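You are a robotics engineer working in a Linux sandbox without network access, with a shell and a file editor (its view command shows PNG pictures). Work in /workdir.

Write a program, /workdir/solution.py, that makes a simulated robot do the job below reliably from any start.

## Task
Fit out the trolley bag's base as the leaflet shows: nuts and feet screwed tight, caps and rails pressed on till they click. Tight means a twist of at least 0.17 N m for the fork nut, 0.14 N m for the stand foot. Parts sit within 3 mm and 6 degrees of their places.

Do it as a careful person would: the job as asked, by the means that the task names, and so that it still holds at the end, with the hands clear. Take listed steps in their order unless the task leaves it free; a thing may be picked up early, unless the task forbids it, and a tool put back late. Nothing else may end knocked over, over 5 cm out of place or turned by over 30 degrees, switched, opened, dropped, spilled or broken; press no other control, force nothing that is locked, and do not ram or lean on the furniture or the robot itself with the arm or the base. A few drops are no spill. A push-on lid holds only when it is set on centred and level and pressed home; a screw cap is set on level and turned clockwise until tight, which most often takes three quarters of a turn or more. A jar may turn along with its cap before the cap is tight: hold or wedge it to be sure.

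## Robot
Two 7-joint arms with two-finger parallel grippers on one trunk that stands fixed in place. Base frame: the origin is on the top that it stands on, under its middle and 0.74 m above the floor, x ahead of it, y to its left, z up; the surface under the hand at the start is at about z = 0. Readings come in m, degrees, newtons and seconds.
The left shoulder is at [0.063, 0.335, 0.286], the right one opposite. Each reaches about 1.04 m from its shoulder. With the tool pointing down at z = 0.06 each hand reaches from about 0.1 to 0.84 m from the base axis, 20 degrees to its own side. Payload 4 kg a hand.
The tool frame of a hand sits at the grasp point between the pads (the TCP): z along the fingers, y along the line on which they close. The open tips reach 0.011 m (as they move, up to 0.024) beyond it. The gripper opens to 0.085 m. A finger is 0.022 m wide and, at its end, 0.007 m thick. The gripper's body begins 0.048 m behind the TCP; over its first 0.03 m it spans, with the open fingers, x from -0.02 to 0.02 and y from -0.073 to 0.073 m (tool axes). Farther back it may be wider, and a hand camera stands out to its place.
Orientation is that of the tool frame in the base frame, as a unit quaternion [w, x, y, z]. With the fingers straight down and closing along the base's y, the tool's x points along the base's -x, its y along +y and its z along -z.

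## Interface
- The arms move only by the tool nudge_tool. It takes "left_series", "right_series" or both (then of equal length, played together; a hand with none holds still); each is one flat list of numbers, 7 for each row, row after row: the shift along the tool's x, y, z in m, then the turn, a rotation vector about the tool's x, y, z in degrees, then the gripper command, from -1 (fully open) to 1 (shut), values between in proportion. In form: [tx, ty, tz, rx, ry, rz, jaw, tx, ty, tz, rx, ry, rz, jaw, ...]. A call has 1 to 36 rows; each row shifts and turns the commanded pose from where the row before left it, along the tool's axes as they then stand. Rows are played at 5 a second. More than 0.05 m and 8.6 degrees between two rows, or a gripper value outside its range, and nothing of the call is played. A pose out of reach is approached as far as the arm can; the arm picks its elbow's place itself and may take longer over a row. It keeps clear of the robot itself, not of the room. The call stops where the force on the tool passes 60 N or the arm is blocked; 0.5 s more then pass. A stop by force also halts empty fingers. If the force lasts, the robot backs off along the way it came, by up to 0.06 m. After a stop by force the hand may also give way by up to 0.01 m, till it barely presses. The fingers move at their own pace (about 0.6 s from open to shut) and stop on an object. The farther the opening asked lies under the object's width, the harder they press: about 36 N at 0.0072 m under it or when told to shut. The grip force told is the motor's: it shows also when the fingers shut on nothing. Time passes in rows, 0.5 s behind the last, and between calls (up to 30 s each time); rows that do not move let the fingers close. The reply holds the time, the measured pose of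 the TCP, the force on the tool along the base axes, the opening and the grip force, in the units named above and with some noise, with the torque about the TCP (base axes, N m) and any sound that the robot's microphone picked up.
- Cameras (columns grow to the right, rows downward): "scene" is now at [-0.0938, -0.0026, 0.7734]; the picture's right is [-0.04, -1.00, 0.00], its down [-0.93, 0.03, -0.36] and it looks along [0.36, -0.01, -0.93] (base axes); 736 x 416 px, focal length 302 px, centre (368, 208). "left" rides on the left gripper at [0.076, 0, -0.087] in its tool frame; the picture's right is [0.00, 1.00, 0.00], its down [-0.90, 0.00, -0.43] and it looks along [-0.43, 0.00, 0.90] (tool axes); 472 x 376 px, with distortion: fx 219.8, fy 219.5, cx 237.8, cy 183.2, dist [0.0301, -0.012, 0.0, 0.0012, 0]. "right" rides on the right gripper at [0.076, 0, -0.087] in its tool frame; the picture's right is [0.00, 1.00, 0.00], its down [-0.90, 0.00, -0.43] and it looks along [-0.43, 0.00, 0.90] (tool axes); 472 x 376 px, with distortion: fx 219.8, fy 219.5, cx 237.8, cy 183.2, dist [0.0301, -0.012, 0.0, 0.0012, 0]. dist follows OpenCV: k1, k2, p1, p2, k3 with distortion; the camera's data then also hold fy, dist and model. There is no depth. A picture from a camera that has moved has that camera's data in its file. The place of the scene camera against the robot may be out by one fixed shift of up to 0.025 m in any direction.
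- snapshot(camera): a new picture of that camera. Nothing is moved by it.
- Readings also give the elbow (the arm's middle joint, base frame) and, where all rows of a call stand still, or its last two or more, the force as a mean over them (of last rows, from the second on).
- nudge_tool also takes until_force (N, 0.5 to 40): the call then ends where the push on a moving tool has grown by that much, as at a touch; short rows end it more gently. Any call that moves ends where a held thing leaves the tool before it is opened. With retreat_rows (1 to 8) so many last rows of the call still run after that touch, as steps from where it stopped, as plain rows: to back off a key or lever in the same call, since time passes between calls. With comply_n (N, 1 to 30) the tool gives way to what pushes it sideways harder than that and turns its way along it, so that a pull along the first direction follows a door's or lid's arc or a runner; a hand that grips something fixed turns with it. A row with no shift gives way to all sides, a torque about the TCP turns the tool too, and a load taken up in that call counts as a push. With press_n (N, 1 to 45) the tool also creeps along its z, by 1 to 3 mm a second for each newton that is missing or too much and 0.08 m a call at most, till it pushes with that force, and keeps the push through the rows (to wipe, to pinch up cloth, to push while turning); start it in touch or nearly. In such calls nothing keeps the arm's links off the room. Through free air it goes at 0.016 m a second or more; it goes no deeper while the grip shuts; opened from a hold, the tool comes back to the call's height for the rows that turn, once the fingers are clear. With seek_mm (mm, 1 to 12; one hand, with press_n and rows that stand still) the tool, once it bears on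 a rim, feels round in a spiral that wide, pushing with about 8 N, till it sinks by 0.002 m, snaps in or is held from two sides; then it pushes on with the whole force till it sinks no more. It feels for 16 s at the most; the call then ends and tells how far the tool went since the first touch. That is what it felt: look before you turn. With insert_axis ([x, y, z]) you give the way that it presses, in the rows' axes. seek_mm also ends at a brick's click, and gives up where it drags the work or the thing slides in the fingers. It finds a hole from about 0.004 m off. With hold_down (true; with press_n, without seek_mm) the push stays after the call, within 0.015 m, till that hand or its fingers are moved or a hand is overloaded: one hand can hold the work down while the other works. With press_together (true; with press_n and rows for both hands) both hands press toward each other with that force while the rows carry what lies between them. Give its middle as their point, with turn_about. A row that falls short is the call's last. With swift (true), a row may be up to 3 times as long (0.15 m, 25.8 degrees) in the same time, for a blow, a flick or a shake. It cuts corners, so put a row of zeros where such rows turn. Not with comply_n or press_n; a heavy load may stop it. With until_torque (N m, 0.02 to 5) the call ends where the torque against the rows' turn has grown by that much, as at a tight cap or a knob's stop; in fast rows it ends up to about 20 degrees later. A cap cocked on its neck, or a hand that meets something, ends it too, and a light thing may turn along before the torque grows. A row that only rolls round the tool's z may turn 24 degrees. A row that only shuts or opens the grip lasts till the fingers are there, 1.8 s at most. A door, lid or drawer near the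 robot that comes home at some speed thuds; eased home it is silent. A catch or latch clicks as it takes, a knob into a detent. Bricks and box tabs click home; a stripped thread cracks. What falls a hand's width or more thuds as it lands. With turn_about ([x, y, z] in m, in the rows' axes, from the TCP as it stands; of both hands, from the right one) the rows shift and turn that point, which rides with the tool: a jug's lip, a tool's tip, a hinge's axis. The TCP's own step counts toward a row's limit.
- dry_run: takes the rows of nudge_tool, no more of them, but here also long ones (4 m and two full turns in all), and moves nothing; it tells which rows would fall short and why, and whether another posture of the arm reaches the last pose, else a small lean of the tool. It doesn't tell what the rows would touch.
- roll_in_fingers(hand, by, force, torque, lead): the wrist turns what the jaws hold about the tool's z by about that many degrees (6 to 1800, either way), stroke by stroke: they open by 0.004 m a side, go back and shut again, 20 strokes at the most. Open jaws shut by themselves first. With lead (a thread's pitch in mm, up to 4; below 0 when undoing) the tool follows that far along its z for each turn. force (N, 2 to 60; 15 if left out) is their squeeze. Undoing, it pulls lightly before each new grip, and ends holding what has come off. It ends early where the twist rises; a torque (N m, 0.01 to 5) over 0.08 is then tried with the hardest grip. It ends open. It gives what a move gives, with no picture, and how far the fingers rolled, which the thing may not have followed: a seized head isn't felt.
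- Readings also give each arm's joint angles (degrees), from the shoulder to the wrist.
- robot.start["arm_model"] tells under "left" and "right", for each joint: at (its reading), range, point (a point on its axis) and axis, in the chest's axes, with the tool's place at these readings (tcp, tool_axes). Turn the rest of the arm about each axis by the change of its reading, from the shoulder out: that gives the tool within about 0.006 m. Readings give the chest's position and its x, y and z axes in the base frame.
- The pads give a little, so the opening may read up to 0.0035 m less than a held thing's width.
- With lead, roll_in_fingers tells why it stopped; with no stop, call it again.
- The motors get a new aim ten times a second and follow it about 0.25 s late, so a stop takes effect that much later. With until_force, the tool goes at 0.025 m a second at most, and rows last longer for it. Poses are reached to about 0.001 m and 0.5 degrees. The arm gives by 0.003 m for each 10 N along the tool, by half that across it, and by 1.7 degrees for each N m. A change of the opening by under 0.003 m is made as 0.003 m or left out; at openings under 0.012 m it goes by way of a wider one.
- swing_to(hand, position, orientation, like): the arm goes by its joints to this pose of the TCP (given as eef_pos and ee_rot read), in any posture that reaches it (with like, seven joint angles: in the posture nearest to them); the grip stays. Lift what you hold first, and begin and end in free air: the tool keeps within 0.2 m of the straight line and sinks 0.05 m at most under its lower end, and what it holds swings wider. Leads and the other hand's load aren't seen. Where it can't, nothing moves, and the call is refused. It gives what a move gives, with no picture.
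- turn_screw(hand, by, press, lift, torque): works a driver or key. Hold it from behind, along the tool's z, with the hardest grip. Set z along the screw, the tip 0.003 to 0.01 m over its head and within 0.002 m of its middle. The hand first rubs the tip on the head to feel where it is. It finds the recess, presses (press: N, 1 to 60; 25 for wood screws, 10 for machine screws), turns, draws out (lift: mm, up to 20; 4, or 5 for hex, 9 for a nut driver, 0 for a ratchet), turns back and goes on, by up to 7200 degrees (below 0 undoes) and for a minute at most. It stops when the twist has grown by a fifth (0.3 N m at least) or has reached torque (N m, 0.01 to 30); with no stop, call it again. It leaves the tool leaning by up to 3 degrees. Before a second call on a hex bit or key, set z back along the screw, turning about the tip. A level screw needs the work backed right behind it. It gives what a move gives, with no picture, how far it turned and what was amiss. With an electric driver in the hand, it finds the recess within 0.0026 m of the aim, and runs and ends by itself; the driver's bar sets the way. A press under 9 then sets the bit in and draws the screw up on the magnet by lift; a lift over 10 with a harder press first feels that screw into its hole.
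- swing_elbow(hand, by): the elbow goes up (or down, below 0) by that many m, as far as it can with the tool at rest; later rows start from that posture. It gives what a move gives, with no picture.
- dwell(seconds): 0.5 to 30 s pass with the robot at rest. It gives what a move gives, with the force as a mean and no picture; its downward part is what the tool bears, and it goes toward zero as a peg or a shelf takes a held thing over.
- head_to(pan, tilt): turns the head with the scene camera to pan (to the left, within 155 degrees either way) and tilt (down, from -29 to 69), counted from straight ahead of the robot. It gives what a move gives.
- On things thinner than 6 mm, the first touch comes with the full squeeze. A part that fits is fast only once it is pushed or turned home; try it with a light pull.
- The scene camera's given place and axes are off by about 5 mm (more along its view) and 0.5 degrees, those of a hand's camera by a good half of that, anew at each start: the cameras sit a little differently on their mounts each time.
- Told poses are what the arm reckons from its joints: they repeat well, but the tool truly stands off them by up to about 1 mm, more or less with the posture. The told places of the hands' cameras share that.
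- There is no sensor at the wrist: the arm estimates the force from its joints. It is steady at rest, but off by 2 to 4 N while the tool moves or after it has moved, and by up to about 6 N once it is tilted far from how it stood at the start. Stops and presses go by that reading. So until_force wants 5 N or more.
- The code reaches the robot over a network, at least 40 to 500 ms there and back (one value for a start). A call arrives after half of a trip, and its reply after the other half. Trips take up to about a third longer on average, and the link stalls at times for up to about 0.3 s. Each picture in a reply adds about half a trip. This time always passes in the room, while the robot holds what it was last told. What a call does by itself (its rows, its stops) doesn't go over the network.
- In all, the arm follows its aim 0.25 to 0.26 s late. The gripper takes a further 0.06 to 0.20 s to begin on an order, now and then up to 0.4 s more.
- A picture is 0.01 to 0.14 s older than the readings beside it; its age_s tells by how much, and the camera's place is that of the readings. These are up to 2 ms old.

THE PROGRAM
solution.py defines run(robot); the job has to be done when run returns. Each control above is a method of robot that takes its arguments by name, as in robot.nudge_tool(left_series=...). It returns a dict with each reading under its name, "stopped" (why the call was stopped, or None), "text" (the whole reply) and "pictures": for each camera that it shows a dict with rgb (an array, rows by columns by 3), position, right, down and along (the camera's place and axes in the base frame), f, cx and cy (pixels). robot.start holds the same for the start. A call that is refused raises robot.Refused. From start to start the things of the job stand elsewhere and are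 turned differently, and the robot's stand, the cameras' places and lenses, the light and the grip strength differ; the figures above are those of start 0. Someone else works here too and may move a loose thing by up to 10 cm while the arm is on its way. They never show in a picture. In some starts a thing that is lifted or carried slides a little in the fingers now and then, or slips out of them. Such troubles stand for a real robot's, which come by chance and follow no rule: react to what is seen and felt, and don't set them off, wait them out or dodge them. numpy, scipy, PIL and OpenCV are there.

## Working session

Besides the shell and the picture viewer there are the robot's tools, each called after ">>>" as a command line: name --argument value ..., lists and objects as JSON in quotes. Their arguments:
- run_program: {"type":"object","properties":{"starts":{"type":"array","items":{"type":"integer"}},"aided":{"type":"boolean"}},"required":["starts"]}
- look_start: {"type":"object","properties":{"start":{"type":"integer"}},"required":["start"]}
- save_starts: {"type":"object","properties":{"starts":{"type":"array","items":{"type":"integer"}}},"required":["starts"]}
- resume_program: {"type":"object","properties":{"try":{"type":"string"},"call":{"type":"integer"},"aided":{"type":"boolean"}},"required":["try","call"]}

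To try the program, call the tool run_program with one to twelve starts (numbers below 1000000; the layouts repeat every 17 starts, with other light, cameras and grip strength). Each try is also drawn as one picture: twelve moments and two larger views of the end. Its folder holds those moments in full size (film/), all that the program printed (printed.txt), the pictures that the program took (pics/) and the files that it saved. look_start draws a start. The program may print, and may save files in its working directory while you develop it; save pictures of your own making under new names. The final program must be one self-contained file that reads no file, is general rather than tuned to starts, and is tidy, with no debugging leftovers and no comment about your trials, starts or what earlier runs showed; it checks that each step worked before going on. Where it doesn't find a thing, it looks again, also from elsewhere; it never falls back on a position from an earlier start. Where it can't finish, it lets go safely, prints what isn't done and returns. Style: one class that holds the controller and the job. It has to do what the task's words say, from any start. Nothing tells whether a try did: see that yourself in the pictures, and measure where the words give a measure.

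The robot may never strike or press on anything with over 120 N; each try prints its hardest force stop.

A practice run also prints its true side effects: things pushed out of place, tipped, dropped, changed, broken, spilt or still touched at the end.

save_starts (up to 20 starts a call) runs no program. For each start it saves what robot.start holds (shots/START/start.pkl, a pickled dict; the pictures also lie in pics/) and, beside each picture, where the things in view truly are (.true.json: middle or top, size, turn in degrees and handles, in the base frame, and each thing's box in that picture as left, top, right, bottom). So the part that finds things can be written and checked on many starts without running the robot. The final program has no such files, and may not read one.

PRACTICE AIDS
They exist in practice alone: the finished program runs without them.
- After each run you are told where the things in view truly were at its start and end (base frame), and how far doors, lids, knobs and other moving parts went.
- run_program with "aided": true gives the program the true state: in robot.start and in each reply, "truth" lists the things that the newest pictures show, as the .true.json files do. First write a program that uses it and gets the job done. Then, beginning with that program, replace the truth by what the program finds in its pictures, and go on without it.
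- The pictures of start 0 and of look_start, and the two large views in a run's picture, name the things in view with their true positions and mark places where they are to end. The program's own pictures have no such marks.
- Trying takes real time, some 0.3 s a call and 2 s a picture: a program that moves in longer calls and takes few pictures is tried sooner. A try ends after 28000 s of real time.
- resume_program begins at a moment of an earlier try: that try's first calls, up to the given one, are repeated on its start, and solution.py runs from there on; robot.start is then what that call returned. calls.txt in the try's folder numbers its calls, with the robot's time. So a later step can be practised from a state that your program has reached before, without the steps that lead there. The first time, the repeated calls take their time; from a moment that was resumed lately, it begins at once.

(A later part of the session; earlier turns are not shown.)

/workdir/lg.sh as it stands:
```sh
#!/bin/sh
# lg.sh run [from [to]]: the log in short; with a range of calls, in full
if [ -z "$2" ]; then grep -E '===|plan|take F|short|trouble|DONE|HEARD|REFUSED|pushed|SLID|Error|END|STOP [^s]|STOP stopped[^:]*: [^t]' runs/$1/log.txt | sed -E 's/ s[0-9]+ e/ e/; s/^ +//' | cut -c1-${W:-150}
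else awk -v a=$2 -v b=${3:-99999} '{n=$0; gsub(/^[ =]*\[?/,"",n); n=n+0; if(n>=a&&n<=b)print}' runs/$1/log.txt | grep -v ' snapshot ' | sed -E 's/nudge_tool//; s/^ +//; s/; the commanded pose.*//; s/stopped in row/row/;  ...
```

>>> run_program --starts '[21,28,29,30,32,25,27,33,26,31,18,20]' --aided true

```text
start 21: the program ran to its end; ended at 1665 s after 628 calls; force stops 0; side effects: none; picture: runs/020_start21/film.png
truly, at the start (base frame, m): grab handle middle [0.324, -0.228, 0.023], turned 19.0 degrees; wheel fork middle [0.357, 0.437, 0.033], turned 83.0 degrees; trolley wheel middle [0.405, 0.335, 0.037], turned -48.0 degrees; axle pin middle [0.27, 0.458, 0.027], turned -180.0 degrees; wheel fork middle [0.436, -0.134, 0.033], turned 0.0 degrees; trolley wheel middle [0.405, 0.005, 0.037], turned -48.0 degrees; axle pin middle [0.271, -0.117, 0.027], turned 0.0 degrees; fork nut middle [0.012, 0.405, 0.008], turned 176.0 degrees; axle cap middle [0.217, 0.48, 0.026], turned 180.0 degrees; skid rail middle [0.444, 0.536, 0.018], turned 176.0 degrees; handle cap middle [0.203, 0.41, 0.016], turned -116.0 degrees; fork nut middle [0.006, -0.12, 0.008], turned -143.0 degrees; axle cap middle [0.217, -0.14, 0.026], turned 0.0 degrees; skid rail middle [0.385, 0.547, 0.018], turned -16.0 degrees; stand foot middle [0.208, -0.089, 0.04], turned 95.0 degrees; handle cap middle [0.055, -0.138, 0.007], turned -97.0 degrees
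truly, at the end (base frame, m): grab handle middle [0.174, 0.17, 0.054], turned 90.0 degrees; wheel fork middle [0.278, 0.062, 0.061], turned -90.0 degrees; trolley wheel middle [0.301, 0.062, 0.072], turned 0.0 degrees; axle pin middle [0.301, 0.061, 0.072], turned 180.0 degrees; wheel fork middle [0.279, 0.278, 0.061], turned -90.0 degrees; trolley wheel middle [0.302, 0.277, 0.072], turned 180.0 degrees; fork nut middle [0.245, 0.062, 0.051], turned 45.0 degrees; axle cap middle [0.301, 0.25, 0.072], turned 0.0 degrees; skid rail middle [0.272, 0.128, 0.046], turned 90.0 degrees; stand foot middle [0.173, 0.063, 0.068], turned -143.0 degrees; handle cap middle [0.174, 0.219, 0.05], turned -132.0 degrees; fork nut middle [0.246, 0.278, 0.051], turned -153.0 degrees; axle cap middle [0.301, 0.09, 0.072], turned 0.0 degrees; skid rail middle [0.273, 0.212, 0.046], turned -90.0 degrees; stand foot middle [0.174, 0.279, 0.068], turned 64.0 degrees; handle cap middle [0.173, 0.123, 0.05], turned -36.0 degrees
+++++++++++++++++ 1665

start 28: the program ran to its end; ended at 1717 s after 543 calls; force stops 0; side effects: none; picture: runs/020_start28/film.png
truly, at the start (base frame, m): grab handle middle [0.437, -0.24, 0.026], turned -146.0 degrees; wheel fork middle [0.33, 0.469, 0.03], turned 165.0 degrees; trolley wheel middle [0.405, 0.235, 0.037], turned -93.0 degrees; axle pin middle [0.27, 0.358, 0.027], turned -180.0 degrees; wheel fork middle [0.317, -0.321, 0.031], turned -75.0 degrees; trolley wheel middle [0.405, -0.095, 0.037], turned -93.0 degrees; axle pin middle [0.271, -0.217, 0.027], turned 0.0 degrees; axle cap middle [0.217, 0.38, 0.026], turned 180.0 degrees; skid rail middle [0.435, 0.448, 0.018], turned -122.0 degrees; stand foot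 middle [-0.001, 0.425, 0.031], turned -12.0 degrees; handle cap middle [0.222, 0.234, 0.016], turned -133.0 degrees; fork nut middle [0.162, -0.384, 0.008], turned 26.0 degrees; axle cap middle [0.217, -0.24, 0.026], turned 0.0 degrees; skid rail middle [0.454, 0.369, 0.018], turned 109.0 degrees; stand foot middle [0.02, -0.127, 0.031], turned -178.0 degrees; handle cap middle [0.177, -0.283, 0.016], turned 25.0 degrees
truly, at the end (base frame, m): grab handle middle [0.174, 0.071, 0.054], turned -90.0 degrees; wheel fork middle [0.279, 0.178, 0.061], turned -90.0 degrees; trolley wheel middle [0.302, 0.178, 0.072], turned 180.0 degrees; axle pin middle [0.302, -0.04, 0.072], turned 180.0 degrees; wheel fork middle [0.279, -0.038, 0.061], turned -90.0 degrees; trolley wheel middle [0.302, -0.038, 0.072], turned 180.0 degrees; axle pin middle [0.302, 0.18, 0.072], turned 180.0 degrees; fork nut middle [0.246, 0.178, 0.051], turned 48.0 degrees; axle cap middle [0.302, -0.011, 0.072], turned 0.0 degrees; skid rail middle [0.273, 0.112, 0.046], turned 90.0 degrees; stand foot middle [0.174, -0.038, 0.068], turned -138.0 degrees; handle cap middle [0.174, 0.022, 0.05], turned -133.0 degrees; fork nut middle [0.246, -0.038, 0.051], turned 4.0 degrees; axle cap middle [0.302, 0.15, 0.072], turned -180.0 degrees; skid rail middle [0.273, 0.028, 0.046], turned 90.0 degrees; stand foot middle [0.174, 0.178, 0.068], turned -91.0 degrees
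+++++++++++++++++ 1717

start 29: the program ran to its end; ended at 1772 s after 670 calls; force stops 0; side effects: none; picture: runs/020_start29/film.png
truly, at the start (base frame, m): grab handle middle [0.382, -0.22, 0.026], turned 4.0 degrees; wheel fork middle [0.387, 0.305, 0.033], turned -90.0 degrees; trolley wheel middle [0.405, 0.235, 0.037], turned -40.0 degrees; axle pin middle [0.27, 0.358, 0.027], turned -180.0 degrees; wheel fork middle [0.329, -0.342, 0.029], turned -69.0 degrees; trolley wheel middle [0.405, -0.095, 0.037], turned -40.0 degrees; axle pin middle [0.27, -0.218, 0.027], turned 0.0 degrees; fork nut middle [0.017, 0.41, 0.008], turned -50.0 degrees; axle cap middle [0.217, 0.38, 0.026], turned 180.0 degrees; skid rail middle [0.458, 0.449, 0.017], turned -105.0 degrees; stand foot middle [0.206, 0.436, 0.04], turned -147.0 degrees; handle cap middle [0.235, 0.297, 0.016], turned 65.0 degrees; fork nut middle [0.097, -0.203, 0.008], turned 59.0 degrees; axle cap middle [0.217, -0.24, 0.026], turned 0.0 degrees; skid rail middle [0.39, 0.365, 0.018], turned -90.0 degrees; stand foot middle [0.148, -0.136, 0.04], turned -57.0 degrees
truly, at the end (base frame, m): grab handle middle [0.174, 0.07, 0.054], turned 90.0 degrees; wheel fork middle [0.278, -0.038, 0.061], turned -90.0 degrees; trolley wheel middle [0.302, 0.177, 0.072], turned 180.0 degrees; axle pin middle [0.301, -0.04, 0.072], turned 180.0 degrees; wheel fork middle [0.279, 0.177, 0.061], turned -90.0 degrees; trolley wheel middle [0.301, -0.037, 0.072], turned 180.0 degrees; fork nut middle [0.246, -0.039, 0.051], turned 150.0 degrees; axle cap middle [0.301, -0.01, 0.072], turned 180.0 degrees; skid rail middle [0.273, 0.027, 0.046], turned -90.0 degrees; stand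 foot middle [0.174, -0.039, 0.068], turned -153.0 degrees; handle cap middle [0.174, 0.117, 0.05], turned 169.0 degrees; fork nut middle [0.246, 0.177, 0.051], turned 67.0 degrees; axle cap middle [0.302, 0.149, 0.072], turned 180.0 degrees; skid rail middle [0.273, 0.111, 0.046], turned -90.0 degrees; stand foot middle [0.174, 0.177, 0.068], turned 3.0 degrees; handle cap middle [0.174, 0.021, 0.05], turned 7.0 degrees
+++++++++++++++++ 1772

start 30: the program ran to its end; ended at 1796 s after 777 calls; force stops 0; side effects: none; picture: runs/020_start30/film.png
truly, at the start (base frame, m): grab handle middle [0.412, -0.335, 0.026], turned 23.0 degrees; wheel fork middle [0.404, 0.165, 0.033], turned -98.0 degrees; trolley wheel middle [0.455, 0.085, 0.037], turned 5.0 degrees; axle pin middle [0.32, 0.208, 0.027], turned -180.0 degrees; wheel fork middle [0.407, -0.482, 0.03], turned -44.0 degrees; trolley wheel middle [0.455, -0.245, 0.037], turned 5.0 degrees; axle pin middle [0.321, -0.367, 0.027], turned 0.0 degrees; fork nut middle [0.238, 0.152, 0.017], turned 88.0 degrees; axle cap middle [0.267, 0.23, 0.026], turned 180.0 degrees; skid rail middle [0.342, 0.325, 0.009], turned -82.0 degrees; stand foot middle [0.084, 0.082, 0.031], turned 105.0 degrees; handle cap middle [0.217, 0.285, 0.016], turned -10.0 degrees; fork nut middle [0.225, -0.407, 0.017], turned 26.0 degrees; axle cap middle [0.267, -0.39, 0.026], turned 0.0 degrees; skid rail middle [0.44, 0.215, 0.018], turned -90.0 degrees; stand foot middle [0.271, -0.287, 0.04], turned 153.0 degrees
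truly, at the end (base frame, m): grab handle middle [0.224, -0.08, 0.054], turned 90.0 degrees; wheel fork middle [0.329, 0.027, 0.061], turned -90.0 degrees; trolley wheel middle [0.352, 0.026, 0.072], turned 0.0 degrees; axle pin middle [0.352, 0.029, 0.072], turned 180.0 degrees; wheel fork middle [0.328, -0.188, 0.061], turned -90.0 degrees; trolley wheel middle [0.351, -0.188, 0.072], turned 0.0 degrees; fork nut middle [0.296, 0.028, 0.051], turned 90.0 degrees; axle cap middle [0.352, -0.001, 0.072], turned 180.0 degrees; skid rail middle [0.478, -0.158, 0.018], turned 106.0 degrees; stand foot middle [0.223, -0.188, 0.068], turned 125.0 degrees; handle cap middle [0.224, -0.032, 0.05], turned -25.0 degrees; fork nut middle [0.295, -0.188, 0.051], turned 63.0 degrees; axle cap middle [0.351, -0.161, 0.072], turned 0.0 degrees; skid rail middle [0.323, -0.038, 0.046], turned -90.0 degrees; stand foot middle [0.224, 0.028, 0.068], turned -123.0 degrees; handle cap middle [0.224, -0.128, 0.05], turned -22.0 degrees
+++++++++++++-+++ 1796

start 32: the program ran to its end; ended at 3316 s after 391 calls; force stops 0; side effects: none; picture: runs/020_start32/film.png
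truly, at the start (base frame, m): grab handle middle [0.405, -0.276, 0.026], turned 176.0 degrees; wheel fork middle [0.387, 0.305, 0.033], turned -90.0 degrees; trolley wheel middle [0.405, 0.235, 0.037], turned 3.0 degrees; axle pin middle [0.27, 0.358, 0.027], turned -180.0 degrees; wheel fork middle [0.352, -0.211, 0.033], turned -86.0 degrees; trolley wheel middle [0.405, -0.095, 0.037], turned 3.0 degrees; axle pin middle [0.27, -0.218, 0.027], turned 0.0 degrees; fork nut middle [0.08, 0.237, 0.008], turned -49.0 degrees; axle cap middle [0.217, 0.38, 0.026], turned 180.0 degrees; skid rail middle [0.305, 0.453, 0.017], turned -157.0 degrees; stand foot middle [0.175, 0.302, 0.04], turned 91.0 degrees; fork nut middle [0.133, -0.2, 0.017], turned 107.0 degrees; axle cap middle [0.217, -0.24, 0.026], turned 0.0 degrees; skid rail middle [0.402, 0.404, 0.018], turned -134.0 degrees; stand foot middle [0.215, -0.182, 0.04], turned 2.0 degrees; handle cap middle [0.009, -0.22, 0.007], turned 33.0 degrees
truly, at the end (base frame, m): grab handle middle [0.405, -0.277, 0.026], turned 176.0 degrees; wheel fork middle [0.279, -0.038, 0.061], turned -90.0 degrees; trolley wheel middle [0.302, 0.177, 0.072], turned 0.0 degrees; axle pin middle [0.302, -0.04, 0.072], turned 180.0 degrees; wheel fork middle [0.279, 0.178, 0.061], turned -90.0 degrees; trolley wheel middle [0.302, -0.037, 0.072], turned 180.0 degrees; fork nut middle [0.246, -0.039, 0.051], turned 120.0 degrees; axle cap middle [0.217, 0.379, 0.026], turned 180.0 degrees; skid rail middle [0.305, 0.456, 0.016], turned -156.0 degrees; stand foot middle [0.175, 0.301, 0.04], turned 91.0 degrees; fork nut middle [0.246, 0.177, 0.051], turned 148.0 degrees; axle cap middle [0.217, -0.241, 0.026], turned 0.0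 degrees; skid rail middle [0.402, 0.403, 0.018], turned -134.0 degrees; stand foot middle [0.215, -0.183, 0.04], turned 2.0 degrees; handle cap middle [0.009, -0.22, 0.007], turned 33.0 degrees; lining middle [0.079, -0.656, 0.015], its own corners [[0.041, -0.686, 0.001], [-0.009, -0.619, 0.001], [0.041, -0.617, 0.028], [0.161, -0.731, 0.001]], 31% lying open
+++-++++--------- 3315

start 25: the program ran to its end; ended at 1748 s after 539 calls; force stops 0; side effects: none; picture: runs/020_start25/film.png
truly, at the start (base frame, m): grab handle middle [0.377, -0.271, 0.025], turned 97.0 degrees; wheel fork middle [0.437, 0.355, 0.033], turned -90.0 degrees; trolley wheel middle [0.455, 0.285, 0.037], turned -61.0 degrees; axle pin middle [0.32, 0.408, 0.027], turned -180.0 degrees; wheel fork middle [0.458, -0.118, 0.033], turned -90.0 degrees; trolley wheel middle [0.455, -0.045, 0.037], turned -62.0 degrees; axle pin middle [0.32, -0.168, 0.027], turned 0.0 degrees; fork nut middle [0.151, 0.299, 0.008], turned 98.0 degrees; axle cap middle [0.267, 0.43, 0.026], turned 180.0 degrees; skid rail middle [0.395, 0.487, 0.018], turned 133.0 degrees; stand foot middle [0.132, 0.373, 0.016], turned -90.0 degrees; fork nut middle [0.134, -0.212, 0.008], turned 150.0 degrees; axle cap middle [0.267, -0.19, 0.026], turned 0.0 degrees; skid rail middle [0.44, 0.415, 0.018], turned -90.0 degrees; stand foot middle [0.252, -0.075, 0.04], turned 130.0 degrees; handle cap middle [0.033, -0.209, 0.007], turned 109.0 degrees
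truly, at the end (base frame, m): grab handle middle [0.225, 0.119, 0.054], turned -90.0 degrees; wheel fork middle [0.329, 0.011, 0.061], turned -90.0 degrees; trolley wheel middle [0.352, 0.011, 0.072], turned -180.0 degrees; axle pin middle [0.352, 0.009, 0.072], turned 0.0 degrees; wheel fork middle [0.329, 0.228, 0.061], turned -90.0 degrees; trolley wheel middle [0.352, 0.227, 0.072], turned 0.0 degrees; fork nut middle [0.296, 0.011, 0.051], turned 80.0 degrees; axle cap middle [0.352, 0.039, 0.072], turned -180.0 degrees; skid rail middle [0.323, 0.161, 0.046], turned 90.0 degrees; stand foot middle [0.224, 0.011, 0.068], turned -18.0 degrees; handle cap middle [0.224, 0.071, 0.05], turned 89.0 degrees; fork nut middle [0.296, 0.227, 0.051], turned 131.0 degrees; axle cap middle [0.352, 0.2, 0.072], turned -180.0 degrees; skid rail middle [0.323, 0.077, 0.046], turned -90.0 degrees; stand foot middle [0.224, 0.227, 0.068], turned 165.0 degrees; handle cap middle [0.224, 0.167, 0.05], turned 141.0 degrees
+++++++++++++++++ 1748

start 27: the program ran to its end; ended at 1731 s after 575 calls; force stops 0; side effects: none; picture: runs/020_start27/film.png
truly, at the start (base frame, m): grab handle middle [0.469, -0.377, 0.024], turned 102.0 degrees; wheel fork middle [0.309, 0.242, 0.033], turned -92.0 degrees; trolley wheel middle [0.455, 0.185, 0.037], turned -8.0 degrees; axle pin middle [0.32, 0.308, 0.027], turned -180.0 degrees; wheel fork middle [0.437, -0.215, 0.033], turned -90.0 degrees; trolley wheel middle [0.455, -0.145, 0.037], turned -8.0 degrees; axle pin middle [0.321, -0.267, 0.027], turned 0.0 degrees; fork nut middle [0.291, 0.387, 0.017], turned -120.0 degrees; axle cap middle [0.267, 0.33, 0.026], turned 180.0 degrees; skid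 rail middle [0.351, 0.406, 0.017], turned -165.0 degrees; stand foot middle [0.189, 0.358, 0.04], turned 163.0 degrees; handle cap middle [0.158, 0.285, 0.008], turned -60.0 degrees; fork nut middle [0.205, -0.342, 0.017], turned 118.0 degrees; axle cap middle [0.267, -0.29, 0.026], turned 0.0 degrees; skid rail middle [0.421, 0.318, 0.018], turned 92.0 degrees; stand foot middle [0.265, -0.237, 0.04], turned 26.0 degrees
truly, at the end (base frame, m): grab handle middle [0.224, 0.02, 0.054], turned -90.0 degrees; wheel fork middle [0.329, -0.088, 0.061], turned -90.0 degrees; trolley wheel middle [0.352, -0.088, 0.072], turned -180.0 degrees; wheel fork middle [0.329, 0.128, 0.061], turned -90.0 degrees; trolley wheel middle [0.352, 0.127, 0.072], turned 0.0 degrees; fork nut middle [0.296, -0.088, 0.051], turned -175.0 degrees; axle cap middle [0.352, -0.06, 0.072], turned -179.0 degrees; skid rail middle [0.323, -0.022, 0.046], turned 90.0 degrees; stand foot middle [0.224, -0.088, 0.068], turned -137.0 degrees; handle cap middle [0.224, -0.028, 0.05], turned -129.0 degrees; fork nut middle [0.296, 0.128, 0.051], turned 108.0 degrees; skid rail middle [0.323, 0.062, 0.046], turned 90.0 degrees; stand foot middle [0.224, 0.128, 0.068], turned 122.0 degrees; handle cap middle [0.224, 0.068, 0.05], turned -23.0 degrees; lining middle [0.129, -0.706, 0.015], its own corners [[0.091, -0.736, 0.001], [0.041, -0.669, 0.001], [0.092, -0.667, 0.028], [0.211, -0.781, 0.001]], 31% lying open; roll of pouch cloth middle [0.554, -0.7, 0.042], turned -180.0 degrees
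+++++++++++++++++ 1731

start 33: the program ran to its end; ended at 1592 s after 617 calls; force stops 0; side effects: none; picture: runs/020_start33/film.png
truly, at the start (base frame, m): grab handle middle [0.391, -0.334, 0.024], turned -97.0 degrees; wheel fork middle [0.451, 0.343, 0.033], turned 176.0 degrees; trolley wheel middle [0.405, 0.235, 0.037], turned -24.0 degrees; axle pin middle [0.27, 0.358, 0.027], turned -180.0 degrees; wheel fork middle [0.33, -0.169, 0.033], turned -14.0 degrees; trolley wheel middle [0.405, -0.095, 0.037], turned -24.0 degrees; axle pin middle [0.271, -0.217, 0.027], turned 0.0 degrees; axle cap middle [0.217, 0.38, 0.026], turned 180.0 degrees; skid rail middle [0.39, 0.415, 0.018], turned -90.0 degrees; stand foot middle [0.2, 0.327, 0.04], turned 93.0 degrees; handle cap middle [0.114, 0.246, 0.008], turned 79.0 degrees; fork nut middle [0.108, -0.264, 0.012], turned 89.0 degrees; axle cap middle [0.217, -0.24, 0.026], turned 0.0 degrees; skid rail middle [0.308, 0.344, 0.018], turned -177.0 degrees; stand foot middle [0.14, -0.123, 0.04], turned -169.0 degrees; handle cap middle [0.063, -0.256, 0.007], turned -52.0 degrees
truly, at the end (base frame, m): grab handle middle [0.174, 0.069, 0.054], turned -90.0 degrees; wheel fork middle [0.279, -0.039, 0.061], turned -90.0 degrees; trolley wheel middle [0.301, 0.178, 0.072], turned 0.0 degrees; wheel fork middle [0.279, 0.177, 0.061], turned -90.0 degrees; trolley wheel middle [0.302, -0.038, 0.072], turned 1.0 degrees; axle pin middle [0.301, 0.178, 0.072], turned 180.0 degrees; fork nut middle [0.246, 0.177, 0.051], turned 135.0 degrees; axle cap middle [0.302, -0.011, 0.072], turned -179.0 degrees; skid rail middle [0.273, 0.111, 0.046], turned -90.0 degrees; stand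 foot middle [0.174, 0.177, 0.068], turned 142.0 degrees; handle cap middle [0.174, 0.021, 0.05], turned 56.0 degrees; fork nut middle [0.105, -0.282, 0.012], turned 99.0 degrees; axle cap middle [0.301, 0.149, 0.072], turned 180.0 degrees; skid rail middle [0.273, 0.027, 0.046], turned 90.0 degrees; stand foot middle [0.174, -0.039, 0.068], turned -171.0 degrees; handle cap middle [0.174, 0.117, 0.05], turned -28.0 degrees
+++-+++++++++++++ 1592

start 26: the program ran to its end; ended at 3448 s after 496 calls; force stops 0; side effects: none; picture: runs/020_start26/film.png
truly, at the start (base frame, m): grab handle middle [0.408, -0.375, 0.024], turned 132.0 degrees; wheel fork middle [0.437, 0.255, 0.033], turned -90.0 degrees; trolley wheel middle [0.455, 0.185, 0.037], turned -27.0 degrees; axle pin middle [0.32, 0.308, 0.027], turned -180.0 degrees; wheel fork middle [0.439, -0.231, 0.033], turned 36.0 degrees; trolley wheel middle [0.455, -0.145, 0.037], turned -28.0 degrees; axle pin middle [0.321, -0.267, 0.027], turned 0.0 degrees; fork nut middle [0.236, 0.208, 0.017], turned 138.0 degrees; axle cap middle [0.267, 0.33, 0.026], turned 180.0 degrees; skid rail middle [0.393, 0.384, 0.018], turned 71.0 degrees; stand foot middle [0.181, 0.215, 0.04], turned -113.0 degrees; handle cap middle [0.133, 0.188, 0.007], turned -9.0 degrees; fork nut middle [0.125, -0.248, 0.008], turned 93.0 degrees; axle cap middle [0.267, -0.29, 0.026], turned 0.0 degrees; skid rail middle [0.398, 0.312, 0.018], turned 84.0 degrees; stand foot middle [0.125, -0.14, 0.031], turned 39.0 degrees
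truly, at the end (base frame, m): grab handle middle [0.407, -0.381, 0.024], turned 135.0 degrees; wheel fork middle [0.33, -0.089, 0.061], turned -90.0 degrees; trolley wheel middle [0.352, 0.128, 0.072], turned 179.0 degrees; axle pin middle [0.353, -0.091, 0.072], turned 0.0 degrees; wheel fork middle [0.329, 0.127, 0.061], turned -90.0 degrees; trolley wheel middle [0.353, -0.088, 0.072], turned 180.0 degrees; axle pin middle [0.352, 0.128, 0.072], turned 179.0 degrees; fork nut middle [0.296, 0.127, 0.051], turned 120.0 degrees; axle cap middle [0.353, -0.062, 0.072], turned 0.0 degrees; skid rail middle [0.393, 0.383, 0.018], turned 71.0 degrees; stand foot middle [0.224, 0.127, 0.068], turned -93.0 degrees; handle cap middle [0.133, 0.188, 0.007], turned -9.0 degrees; fork nut middle [0.297, -0.09, 0.051], turned 73.0 degrees; axle cap middle [0.352, 0.099, 0.072], turned -1.0 degrees; skid rail middle [0.398, 0.311, 0.018], turned 84.0 degrees; stand foot middle [0.224, -0.089, 0.068], turned 62.0 degrees
+++-++++++++----- 3448

start 31: the program ran to its end; ended at 1756 s after 665 calls; force stops 0; side effects: none; picture: runs/020_start31/film.png
truly, at the start (base frame, m): grab handle middle [0.393, -0.115, 0.026], turned -59.0 degrees; wheel fork middle [0.437, 0.455, 0.033], turned -90.0 degrees; trolley wheel middle [0.455, 0.385, 0.037], turned -46.0 degrees; axle pin middle [0.32, 0.508, 0.027], turned -180.0 degrees; wheel fork middle [0.484, -0.044, 0.033], turned -163.0 degrees; trolley wheel middle [0.455, 0.055, 0.037], turned -46.0 degrees; axle pin middle [0.32, -0.068, 0.027], turned 0.0 degrees; fork nut middle [0.258, 0.574, 0.017], turned -92.0 degrees; axle cap middle [0.267, 0.53, 0.026], turned 180.0 degrees; skid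 rail middle [0.435, 0.599, 0.018], turned 101.0 degrees; stand foot middle [0.238, 0.446, 0.04], turned -50.0 degrees; fork nut middle [0.117, -0.098, 0.008], turned -173.0 degrees; axle cap middle [0.267, -0.09, 0.026], turned 0.0 degrees; skid rail middle [0.44, 0.515, 0.018], turned -90.0 degrees; stand foot middle [0.272, 0.008, 0.04], turned 66.0 degrees; handle cap middle [0.186, -0.144, 0.016], turned 79.0 degrees
truly, at the end (base frame, m): grab handle middle [0.224, 0.22, 0.054], turned 90.0 degrees; wheel fork middle [0.329, 0.112, 0.061], turned -90.0 degrees; trolley wheel middle [0.353, 0.112, 0.072], turned -180.0 degrees; axle pin middle [0.353, 0.111, 0.072], turned 0.0 degrees; wheel fork middle [0.33, 0.328, 0.061], turned -91.0 degrees; trolley wheel middle [0.352, 0.328, 0.072], turned 179.0 degrees; axle pin middle [0.352, 0.329, 0.072], turned 179.0 degrees; fork nut middle [0.296, 0.112, 0.051], turned 134.0 degrees; axle cap middle [0.353, 0.14, 0.072], turned 0.0 degrees; skid rail middle [0.323, 0.262, 0.046], turned -90.0 degrees; stand foot middle [0.224, 0.113, 0.068], turned -109.0 degrees; handle cap middle [0.224, 0.173, 0.05], turned -33.0 degrees; fork nut middle [0.297, 0.328, 0.051], turned -46.0 degrees; axle cap middle [0.352, 0.3, 0.072], turned 179.0 degrees; skid rail middle [0.323, 0.178, 0.046], turned -90.0 degrees; stand foot middle [0.225, 0.329, 0.068], turned 34.0 degrees
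+++++++++++++++++ 1756

start 18: the program ran to its end; ended at 1442 s after 473 calls; force stops 0; side effects: none; picture: runs/020_start18/film.png
truly, at the start (base frame, m): grab handle middle [0.385, -0.428, 0.026], turned -84.0 degrees; wheel fork middle [0.437, 0.155, 0.033], turned -90.0 degrees; trolley wheel middle [0.455, 0.085, 0.037], turned 8.0 degrees; axle pin middle [0.32, 0.208, 0.027], turned -180.0 degrees; wheel fork middle [0.471, -0.446, 0.033], turned 89.0 degrees; trolley wheel middle [0.455, -0.245, 0.037], turned 7.0 degrees; axle pin middle [0.32, -0.368, 0.027], turned 0.0 degrees; fork nut middle [0.127, 0.207, 0.008], turned 142.0 degrees; axle cap middle [0.267, 0.23, 0.026], turned 180.0 degrees; skid rail middle [0.374, 0.308, 0.016], turned 123.0 degrees; stand foot middle [0.241, 0.093, 0.04], turned 6.0 degrees; handle cap middle [0.279, 0.147, 0.016], turned 79.0 degrees; fork nut middle [0.224, -0.417, 0.017], turned -34.0 degrees; axle cap middle [0.267, -0.39, 0.026], turned 0.0 degrees; skid rail middle [0.361, 0.194, 0.018], turned 175.0 degrees; stand foot middle [0.071, -0.208, 0.031], turned -136.0 degrees
truly, at the end (base frame, m): grab handle middle [0.225, -0.079, 0.054], turned -90.0 degrees; wheel fork middle [0.329, 0.028, 0.061], turned -90.0 degrees; trolley wheel middle [0.352, 0.028, 0.072], turned 180.0 degrees; axle pin middle [0.352, 0.029, 0.072], turned 180.0 degrees; wheel fork middle [0.329, -0.188, 0.061], turned -90.0 degrees; trolley wheel middle [0.352, -0.188, 0.072], turned 180.0 degrees; axle pin middle [0.352, -0.19, 0.072], turned 0.0 degrees; fork nut middle [0.297, 0.028, 0.051], turned 107.0 degrees; axle cap middle [0.352, 0.0, 0.072], turned 180.0 degrees; skid rail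 middle [0.324, -0.122, 0.046], turned 90.0 degrees; stand foot middle [0.225, 0.028, 0.068], turned 16.0 degrees; handle cap middle [0.225, -0.032, 0.05], turned 31.0 degrees; fork nut middle [0.297, -0.188, 0.051], turned 15.0 degrees; axle cap middle [0.353, -0.16, 0.072], turned 180.0 degrees; skid rail middle [0.324, -0.038, 0.046], turned 90.0 degrees; stand foot middle [0.225, -0.188, 0.068], turned -119.0 degrees
+++++++++++++++++ 1442

start 20: the program ran to its end; ended at 1883 s after 759 calls; force stops 0; side effects: none; picture: runs/020_start20/film.png
truly, at the start (base frame, m): grab handle middle [0.367, -0.009, 0.026], turned -94.0 degrees; wheel fork middle [0.463, 0.484, 0.033], turned -24.0 degrees; trolley wheel middle [0.455, 0.385, 0.037], turned -17.0 degrees; axle pin middle [0.32, 0.508, 0.027], turned -180.0 degrees; wheel fork middle [0.345, -0.241, 0.024], turned 100.0 degrees; trolley wheel middle [0.455, 0.055, 0.037], turned -17.0 degrees; axle pin middle [0.32, -0.067, 0.027], turned 0.0 degrees; fork nut middle [0.244, 0.469, 0.017], turned -54.0 degrees; axle cap middle [0.267, 0.53, 0.026], turned 180.0 degrees; skid rail middle [0.415, 0.599, 0.018], turned 144.0 degrees; fork nut middle [0.131, -0.143, 0.008], turned 21.0 degrees; axle cap middle [0.267, -0.09, 0.026], turned 0.0 degrees; skid rail middle [0.521, 0.606, 0.009], turned -162.0 degrees; stand foot middle [0.184, 0.037, 0.04], turned 47.0 degrees; handle cap middle [0.192, -0.049, 0.016], turned -36.0 degrees; trolley pan middle [0.29, 0.22, 0.034], turned -90.0 degrees
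truly, at the end (base frame, m): grab handle middle [0.223, 0.221, 0.054], turned -90.0 degrees; wheel fork middle [0.328, 0.329, 0.061], turned -90.0 degrees; trolley wheel middle [0.351, 0.328, 0.072], turned 0.0 degrees; wheel fork middle [0.328, 0.113, 0.061], turned -90.0 degrees; trolley wheel middle [0.35, 0.114, 0.072], turned -1.0 degrees; fork nut middle [0.295, 0.113, 0.051], turned -168.0 degrees; axle cap middle [0.351, 0.141, 0.072], turned -1.0 degrees; skid rail middle [0.322, 0.263, 0.046], turned 90.0 degrees; stand foot middle [0.223, 0.113, 0.068], turned -176.0 degrees; handle cap middle [0.223, 0.173, 0.05], turned 92.0 degrees; fork nut middle [0.295, 0.329, 0.051], turned 76.0 degrees; axle cap middle [0.351, 0.301, 0.072], turned -180.0 degrees; skid rail middle [0.476, -0.176, 0.009], turned 88.0 degrees; stand foot middle [0.223, 0.329, 0.068], turned 22.0 degrees; handle cap middle [0.223, 0.269, 0.05], turned -32.0 degrees; lining middle [0.129, -0.506, 0.015], its own corners [[0.091, -0.536, 0.001], [0.041, -0.469, 0.001], [0.092, -0.467, 0.028], [0.211, -0.581, 0.001]], 31% lying open
+++++++++++++-+++ 1883
```

```bash
cd /workdir; python3 bad.py 020 | cut -c1-420
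```

```text
020_start20
   fork nut R: [91]l8 stage STOP T:slipped out of the fin [104]l23 stage notake [108]l8 stage [125]l s7 c0
   stand foot R: [341]l48 stage refused refused T:finds no clear way refused refused refused refused [360]l23 stage notake [364]l48 stage refused refused T:finds no clear way refused refused refused refused refused [382]l48 stage refused refused T:finds no clear way refused refused refused refused [412]l23 stage notake [416]l47 stage thud T:slipped out of the fin [427]l47 stage slid [451]l s4 c0
   skid rail R: [510]l7 stage [531]l notake [536]l15 stage [556]l15 stage refused refused refused [583]l notake [590]l7 stage refused refused refused refused refused refused refused refused refused [610]l notake [617]l15 stage thud T:slipped out of the fin [632]noplan T:no skid rail can be ta [637]noplan T:no skid rail can be ta
020_start21
   wheel fork R: [45]l notake [58]l notake [62]l s1 c0
   fork nut R: [125]l30 stage refused [145]l s7 c0
   axle pin R: [234]l notake [237]l16 slid s44 s44 s44 s44 s45 s44 s44 s45 s44 s45 s44 s45 s45 s45 s44 s44 T:doesn't go into its pl [324]l7 notake [328]l s-0 c-0
   skid rail R: [516]noplan T:no skid rail can be ta [518]l s2 snap c0
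020_start25
   stand foot R: [320]noplan T:no stand foot can be t [320]noplan T:no stand foot can be t [324]noplan T:no stand foot can be t [327]l51 stage notake [336]l34 stage slid [354]r40 stage refused [375]r s5 c0
   handle cap R: [488]l notake [492]l45 stage slid [512]l s1 snap c0
020_start26
   fork nut R: [90]r30 stage refused refused refused refused refused [111]r notake [117]r21 stage [136]r s15 s-1 c-1!fast NO [169]s-1 c-1!fast NO [188]s-1 c-1!fast NO [207]s6 c-1!fast NO [226]s-1 c0!fast NO [245]s8 STOP c-1!fast NO [263]s-2 c-1!fast NO
020_start27
   wheel R: [153]l s40 s-0 c0
   stand foot R: [322]r notake [329]r s5 c0
   grab handle L: [399]r12 stage notake [404]r12 stage [421]r s0 c-0
   handle cap R: [483]r15 stage notake [491]noplan T:no handle cap can be t [493]r15 stage notake [504]noplan T:no handle cap can be t [511]r8 stage notake [515]noplan T:no handle cap can be t [515]noplan T:no handle cap can be t [519]r15 stage [548]r notake [552]r s1 snap c0
020_start28
   wheel fork R: [46]r15 STOP T:slipped out of the fin [64]r stage [81]r s1 c-0
   fork nut R: [144]r30 stage thud T:slipped out of the fin [156]l11 stage s6 c0
   stand foot R: [385]l30 stage notake [389]l30 stage [406]l s6 c1
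   skid rail R: [450]noplan T:no skid rail can be ta [452]l10 s1 snap c-0
020_start29
   wheel fork R: [45]l T:doesn't get down to it [71]l s1 c0
   fork nut R: [116]r notake [121]l30 stage refused slid [149]l notake [153]l s6 c0
   wheel L: [193]l s41 s0 c0
   axle pin L: [235]l s15 s47 s-1 c0
   stand foot R: [406]r15 stage T:finds no clear way [420]r15 stage T:finds no clear way [434]r15 stage T:finds no clear way [448]r15 stage [469]r s5 c0
   skid rail R: [514]l4 stage [534]l stage notake [539]l stage notake [545]refused refused noplan T:no skid rail can be ta [556]l s2 snap c0
020_start30
   skid rail R: [378]l s9 s9 s9 s9 s9 s9 s9 s8 s9 s9 s9 s9 s9 s9 s9 s9 T:doesn't go into its pl [453]l s8 s8 s8 s8 s7 s7 s7 s7 s7 s7 s7 s7 s7 s7 s7 s7 T:doesn't go into its pl [527]l notake [533]r8 stage notake [563]noplan T:no skid rail can be ta [565]r8 stage s8 s8 s8 s8 s7 s7 s7 s7 s8 s7 s7 s7 s7 s7 s7 s7 T:doesn't go into its pl [640]r notake [646]r7 stage [667]r notake [672]r8 stage
020_start31
   wheel fork L: [25]l notake [32]l notake [36]l s0 c0
   wheel fork R: [56]l s18 s15 s11 s11 s8 s8 s7 s8 s7 s7 s8 s7 s8 s8 s7 s8 T:doesn't go into its pl [130]l notake [134]l s-1 c-0
   fork nut R: [177]l38 notake [184]l45 stage [204]l notake [208]l45 stage refused [238]l s7 c0
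   axle cap L: [351]l s-0 s-2 snap c69
   grab handle L: [552]r s13 s14 s-0 c0
020_start32
   fork nut R: [91]r15 stage STOP T:slipped out of the fin [103]r16 slid s16 s15 s15 s15 s15 s15 s15 s4 STOP c-1!fast NO [150]s-1 STOP c-1!fast NO [169]s-2 c-1!fast NO [188]s-2 c8!fast NO [207]s9 STOP c8!fast NO [224]s-1 c-1!fast NO [243]s0 c-1!fast NO [262]s-0 c-1!fast NO [281]s-2 c-0!fast NO
020_start33
   fork nut L: [67]l49 slid s6 STOP c0!fast NO [90]s1 c0
   fork nut R: [105]l43 stage notake [112]l30 stage notake [126]l30 stage notake [133]l25 stage notake [145]noplan T:no fork nut can be tak [147]l45 stage notake [158]noplan T:no fork nut can be tak [160]noplan T:no fork nut can be tak [170]l45 stage notake [182]noplan T:no fork nut can be tak
   wheel R: [204]l s40 s-0 c-0
   handle cap R: [563]r15 stage [590]r notake [594]r s1 snap c0
```

```bash
cd /workdir && f() { W=${4:-190} ./lg.sh $1 $2 $3 | grep -v 'pan \|standoff\|held share' ; echo; }; f 020_start26 90 190 230 | grep -v '^9[1-9] \|^1[0][1-9] ' | cut -c1-230 | head -100
```

```text
[90] confirm 0.0004 True
[90] DONE fork nut L true-est [0.2 0.9 0. ] yaw118.0 tilt0
=== [90] t365 cpu31 fork nut R try 1
[90] plan right fork nut[ 124 -248    8]z1.00 s295 e0.76 g1.5 cost8.7 lean30 w25 open41 rest [-0. -0. -1.]
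[94]   - handle cap[ 159 -400    6]z1.00 s645 e0.71 g1.8
[94]   + handle cap[ 159 -398    7]z1.00 s246 e0.54 g1.6 true-est [-25.7 586.    0. ] yaw-9.0 tilt0
[97]   - stand foot[ 127 -140   33]z1.00 s3670 e0.70 g1.5
[97]   - fork nut[ 126 -247    9]z1.00 s617 e0.68 g1.5
[97]   + stand foot[ 126 -141   31]z1.00 s16302 e0.58 g0.5 true-est [-1.   0.5  0. ] yaw39.0 tilt0
[97]   + fork nut[ 124 -259   13]z0.00 s345 e0.44 g0.8 true-est [ 0.9 10.7 -4.7] yaw93.0 tilt0
[97] again right fork nut[ 124 -259   13]z0.00 s345 e0.44 g0.8 cost18.4 lean30 w25 open31 rest [-0. -0. -1.]
100 t386   r[ 127.7 -241.    31. ] l30 y-12 w23.1 F[ 1 -1  2]
[101] take True
[102] REFUSED swing_to it found no way there; nothing moved
[102] REFUSED swing_to it found no way there; nothing moved
[102] REFUSED swing_to it found no way there; nothing moved
[102] REFUSED swing_to it found no way there; nothing moved
[103] REFUSED swing_to it found no way there; nothing moved
[106]   held [0. 0. 0.] [0. 0. 0.] true-est [ 2.8  5.5 10. ] yaw131.0 tilt82
110 t405   r[466.6  76.3  38.6] l52 y-30 w41.1 F[-1  2  0]
111 t407   r[445.5  38.5  72.8] l52 y-30 w41.1 F[0 2 0]
=== [111] t407 cpu38 fork nut R try 2
[111] plan right fork nut[474  90  17]z1.00 s0 e1.00 ginf cost2.6 lean0 w25 open41 rest None
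112 t408   r[445.1  37.6 147.7] l52 y-30 w41.1 F[0 2 0]
113 t409   r[445.4  37.8 147.8] l52 y-30 w50.4 F[0 2 0]
114 t410   r[445.3  38.2 196.6] l52 y-30 w50.4 F[ 0  3 -1]
115 t416 swing_to  r[509.4  54.8 196. ] l0 y-45 w50.4 F[1 1 0] dq105 off3
116 t417   r[509.4  54.7 146.4] l0 y-45 w50.4 F[1 1 0]
[117]   - fork nut[474  90  17]z1.00 s0 e1.00 ginf
[117]   + fork nut[476  89  21]z0.00 s480 e0.65 g1.1 true-est [ 0.9  3.2 -0.4] yaw151.0 tilt90
[117] take False
=== [117] t417 cpu39 fork nut R try 3
[117] plan right fork nut[476  89  21]z0.00 s480 e0.65 g1.1 cost12.1 lean21 w25 open41 rest [-0. -0. -1.]
118 t422   r[509.4  54.4 145.8] l0 y-45 w50.4 F[0 1 0]
119 t425 swing_to  r[511.8  93.3 153.1] l21 y-29 w50.4 F[ 1  1 -1] dq36 off1
121 t427   r[470.1 116.9 153.8] l21 y-29 w50.4 F[ 0  0 -1]
122 t428   r[470.  116.6  92.5] l21 y-29 w50.4 F[1 1 0]
[123]   - wheel[455 185  37]z-0.00 s3167 e0.61 g0.9
[123]   + wheel[455 185  37]z-0.00 s14139 e0.69 g0.6 true-est [0.3 0.  0. ] yaw-28.0 tilt90
[123] again right fork nut[476  89  21]z-0.00 s1120 e0.71 g1.1 cost13.5 lean21 w25 open41 rest [-0. -0. -1.]
124 t432   r[469.3 117.5  92.3] l21 y-28 w41.6 F[1 1 0]
125 t435  {'until_force': 6} r[474.9  97.6  39.9] l21 y-28 w41.1 F[0 1 1]
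126 t436   r[474.8  98.1  41.1] l21 y-28 w24.0 F[-1  1  2]
127 t438   r[474.1  97.8 157.2] l21 y-28 w24.0 F[0 0 0] H[ 2.9  0.4 -0. ]t90
[127] take True
128 t439   r[474.4  97.7 206.6] l21 y-28 w24.0 F[ 0  0 -2] H[ 2.9 -0.   0.3]t90
129 t446 swing_to  r[467.   75.9 199.5] l52 y-30 w24.0 F[ 0  2 -2] dq115 off1 H[ 3.8  0.3 -0.6]t156
130 t447   r[466.8  75.8 149.8] l52 y-30 w24.0 F[0 2 0] H[ 3.5  0.3 -0.2]t157
[131]   held [ 0.2  0.1 -0.1] [0.   0.16 0.01] true-est [1.2 1.5 2.7] yaw-135.0 tilt157
132 t448   r[467.   75.8 150.2] l52 y-30 w24.0 F[0 3 0] H[2.9 0.1 0. ]t157
133 t450   r[467.2  75.1  58.4] l52 y-30 w24.0 F[1 2 1] H[ 3.3  0.1 -0.7]t157
134 t452  {'until_force': 6} r[466.8  76.2  34.4] l52 y-30 w24.0 F[ 0  3 -1] H[ 2.7  0.4 -0. ]t157
135 t453   r[466.9  75.   34.4] l52 y-30 w40.7 F[-1  2  0]
136 t454   r[445.3  38.2  68. ] l52 y-30 w40.7 F[0 3 0]
=== [136] t454 cpu46 fork nut R try 4
138 t456   r[445.2  37.6 147.7] l52 y-30 w40.7 F[ 0  2 -1]
139 t458   r[445.4  37.8 147.7] l52 y-30 w84.7 F[ 0  2 -1]
140 t464 swing_to  r[482.   47.8 181.7] l0 y-60 w84.7 F[0 1 0] dq102 off0
[141]   - fork nut[475  90  17]z1.00 s0 e1.00 ginf
[141]   + fork nut[476  88  17]z1.00 s676 e0.71 g1.2 true-est [-1.9 -0.1 -0.1] yaw-137.0 tilt180
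[141] plan right fork nut[476  88  17]z1.00 s676 e0.71 g1.2 cost1.4 lean0 w25 open41 rest None
142 t467   r[482.   47.6 181.5] l0 y-60 w49.9 F[0 1 0]
143 t470 swing_to  r[524.7  76.  146.3] l0 y-14 w49.9 F[1 0 1] dq57 off2
145 t472   r[476.4  87.7 146.6] l0 y-14 w49.9 F[ 0  1 -1]
146 t473   r[476.3  87.6  92.6] l0 y-14 w49.9 F[0 1 1]
[147]   - fork nut[476  90  17]z1.00 s766 e0.73 g1.2
[147]   + fork nut[475  90  16]z1.00 s1776 e0.71 g0.8 true-est [-1.  -1.5  1. ] yaw-137.0 tilt180
[147] again right fork nut[475  90  16]z1.00 s1776 e0.71 g0.8 cost2.2 lean0 w25 open41 rest None
148 t476   r[474.7  90.   91.4] l0 y-15 w40.7 F[1 2 0]
149 t479  {'until_force': 6} r[475.1  90.2  35.6] l0 y-15 w40.7 F[1 1 1]
150 t480   r[475.2  90.3  35.9] l0 y-15 w24.4 F[1 1 1]
151 t482   r[474.7  89.4 152.7] l0 y-15 w24.4 F[ 1  1 -1] H[-2.3  0.  -1.3]t180
[151] take True
152 t485 swing_to  r[271.3 -45.9 153.2] l0 y-60 w24.4 F[ 1  2 -1] dq52 off1 H[-1.5  0.3 -0.8]t180
[153]   held [0.  0.1 0.1] [ 0.01 -0.17  0.  ] true-est [-1.3 -0.9  0.9] yaw179.0 tilt180
154 t487   r[296.4 -89.4 152.4] l0 y-60 w24.4 F[0 1 0] H[-2.3 -0.8 -0.7]t180
155 t488   r[296.7 -88.6  92.3] l0 y-60 w24.4 F[1 0 0] H[-2.2  0.2 -0.8]t179
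[156]   held [-0.   0.1 -0.3] [ 0.01 -0.01  0.  ] true-est [-1.8 -1.2  0.6] yaw179.0 tilt179
[156] aim [296.53 -88.77  71.28]
157 t490   r[296.9 -88.4  89.5] l0 y-60 w24.4 F[ 1  1 -1] H[-2.5  0.2 -0.4]t179
158 t491  {'until_force': 6} r[296.7 -88.6  86. ] l0 y-60 w24.4 F[0 2 0] H[-2.2  0.1 -0.9]t179 STOP row 3: touch
[158] short 0.0147
159 t492   r[297.1 -88.5  89.2] l0 y-60 w24.4 F[ 0  1 -1] H[-2.6 -0.  -0.7]t179
160 t493   r[296.7 -87.7  89.6] l0 y-60 w24.4 F[ 1  2 -2] H[-2.1  0.  -1.3]t179
161 t495  {'until_force': 6} r[296.8 -87.6  70.1] l0 y-60 w24.0 F[1 1 1] H[-2.2  0.2 -0.8]t180 STOP row 7: touch
[161] short -0.0012
162 t558 roll_in_fingers {'by': 1080, 'force': 15, 'torque': 0.25, 'lead': 1.0} r[296.2 -88.2  69.5] l0 y90 w36.3 F[0 1 0] // fingers rolled: 930.0
163 t628 roll_in_fingers {'by': 1080, 'force': 15, 'torque': 0.25, 'lead': 1.0} r[296.1 -88.7  69.3] l1 y89 w35.2 F[ 1  1 -1] // fingers rolled: 900.0
164 t699 roll_in_fingers {'by': 1080, 'force': 15, 'torque': 0.25, 'lead': 1.0} r[296.2 -88.8  70. ] l1 y89 w35.6 F[0 2 1] // fingers rolled: 900.0
165 t769 roll_in_fingers {'by': 1080, 'force': 15, 'torque': 0.25, 'lead': 1.0} r[296.2 -88.   70. ] l1 y89 w35.2 F[1 1 0] // fingers rolled: 900.0
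166 t839 roll_in_fingers {'by': 1080, 'force': 15, 'torque': 0.25, 'lead': 1.0} r[295.4 -89.2  70.3] l0 y89 w35.2 F[2 2 0] // fingers rolled: 900.0
167 t840   r[295.4 -89.2  70.3] l0 y89 w41.6 F[2 2 0]
168 t841   r[294.8 -88.9 125.7] l0 y89 w41.6 F[ 1  2 -1]
[169] confirm -0.0009 False
[169] NOT DONE fork nut R true-est [ 0.1 -0.3  0. ] yaw-24.0 tilt180
=== [169] t841 cpu50 fork nut R try 5
170 t842   r[294.8 -89.1 147.4] l0 y89 w41.1 F[ 0  2 -1]
171 t843   r[294.6 -88.9 147.4] l1 y89 w41.6 F[ 0  2 -1]
172 t849 swing_to  r[ 260.2 -123.8  147.4] l0 y-135 w41.1 F[0 1 1] dq106 off2
174 t851   r[296.3 -89.1 147.3] l0 y-135 w41.1 F[0 0 0]
```

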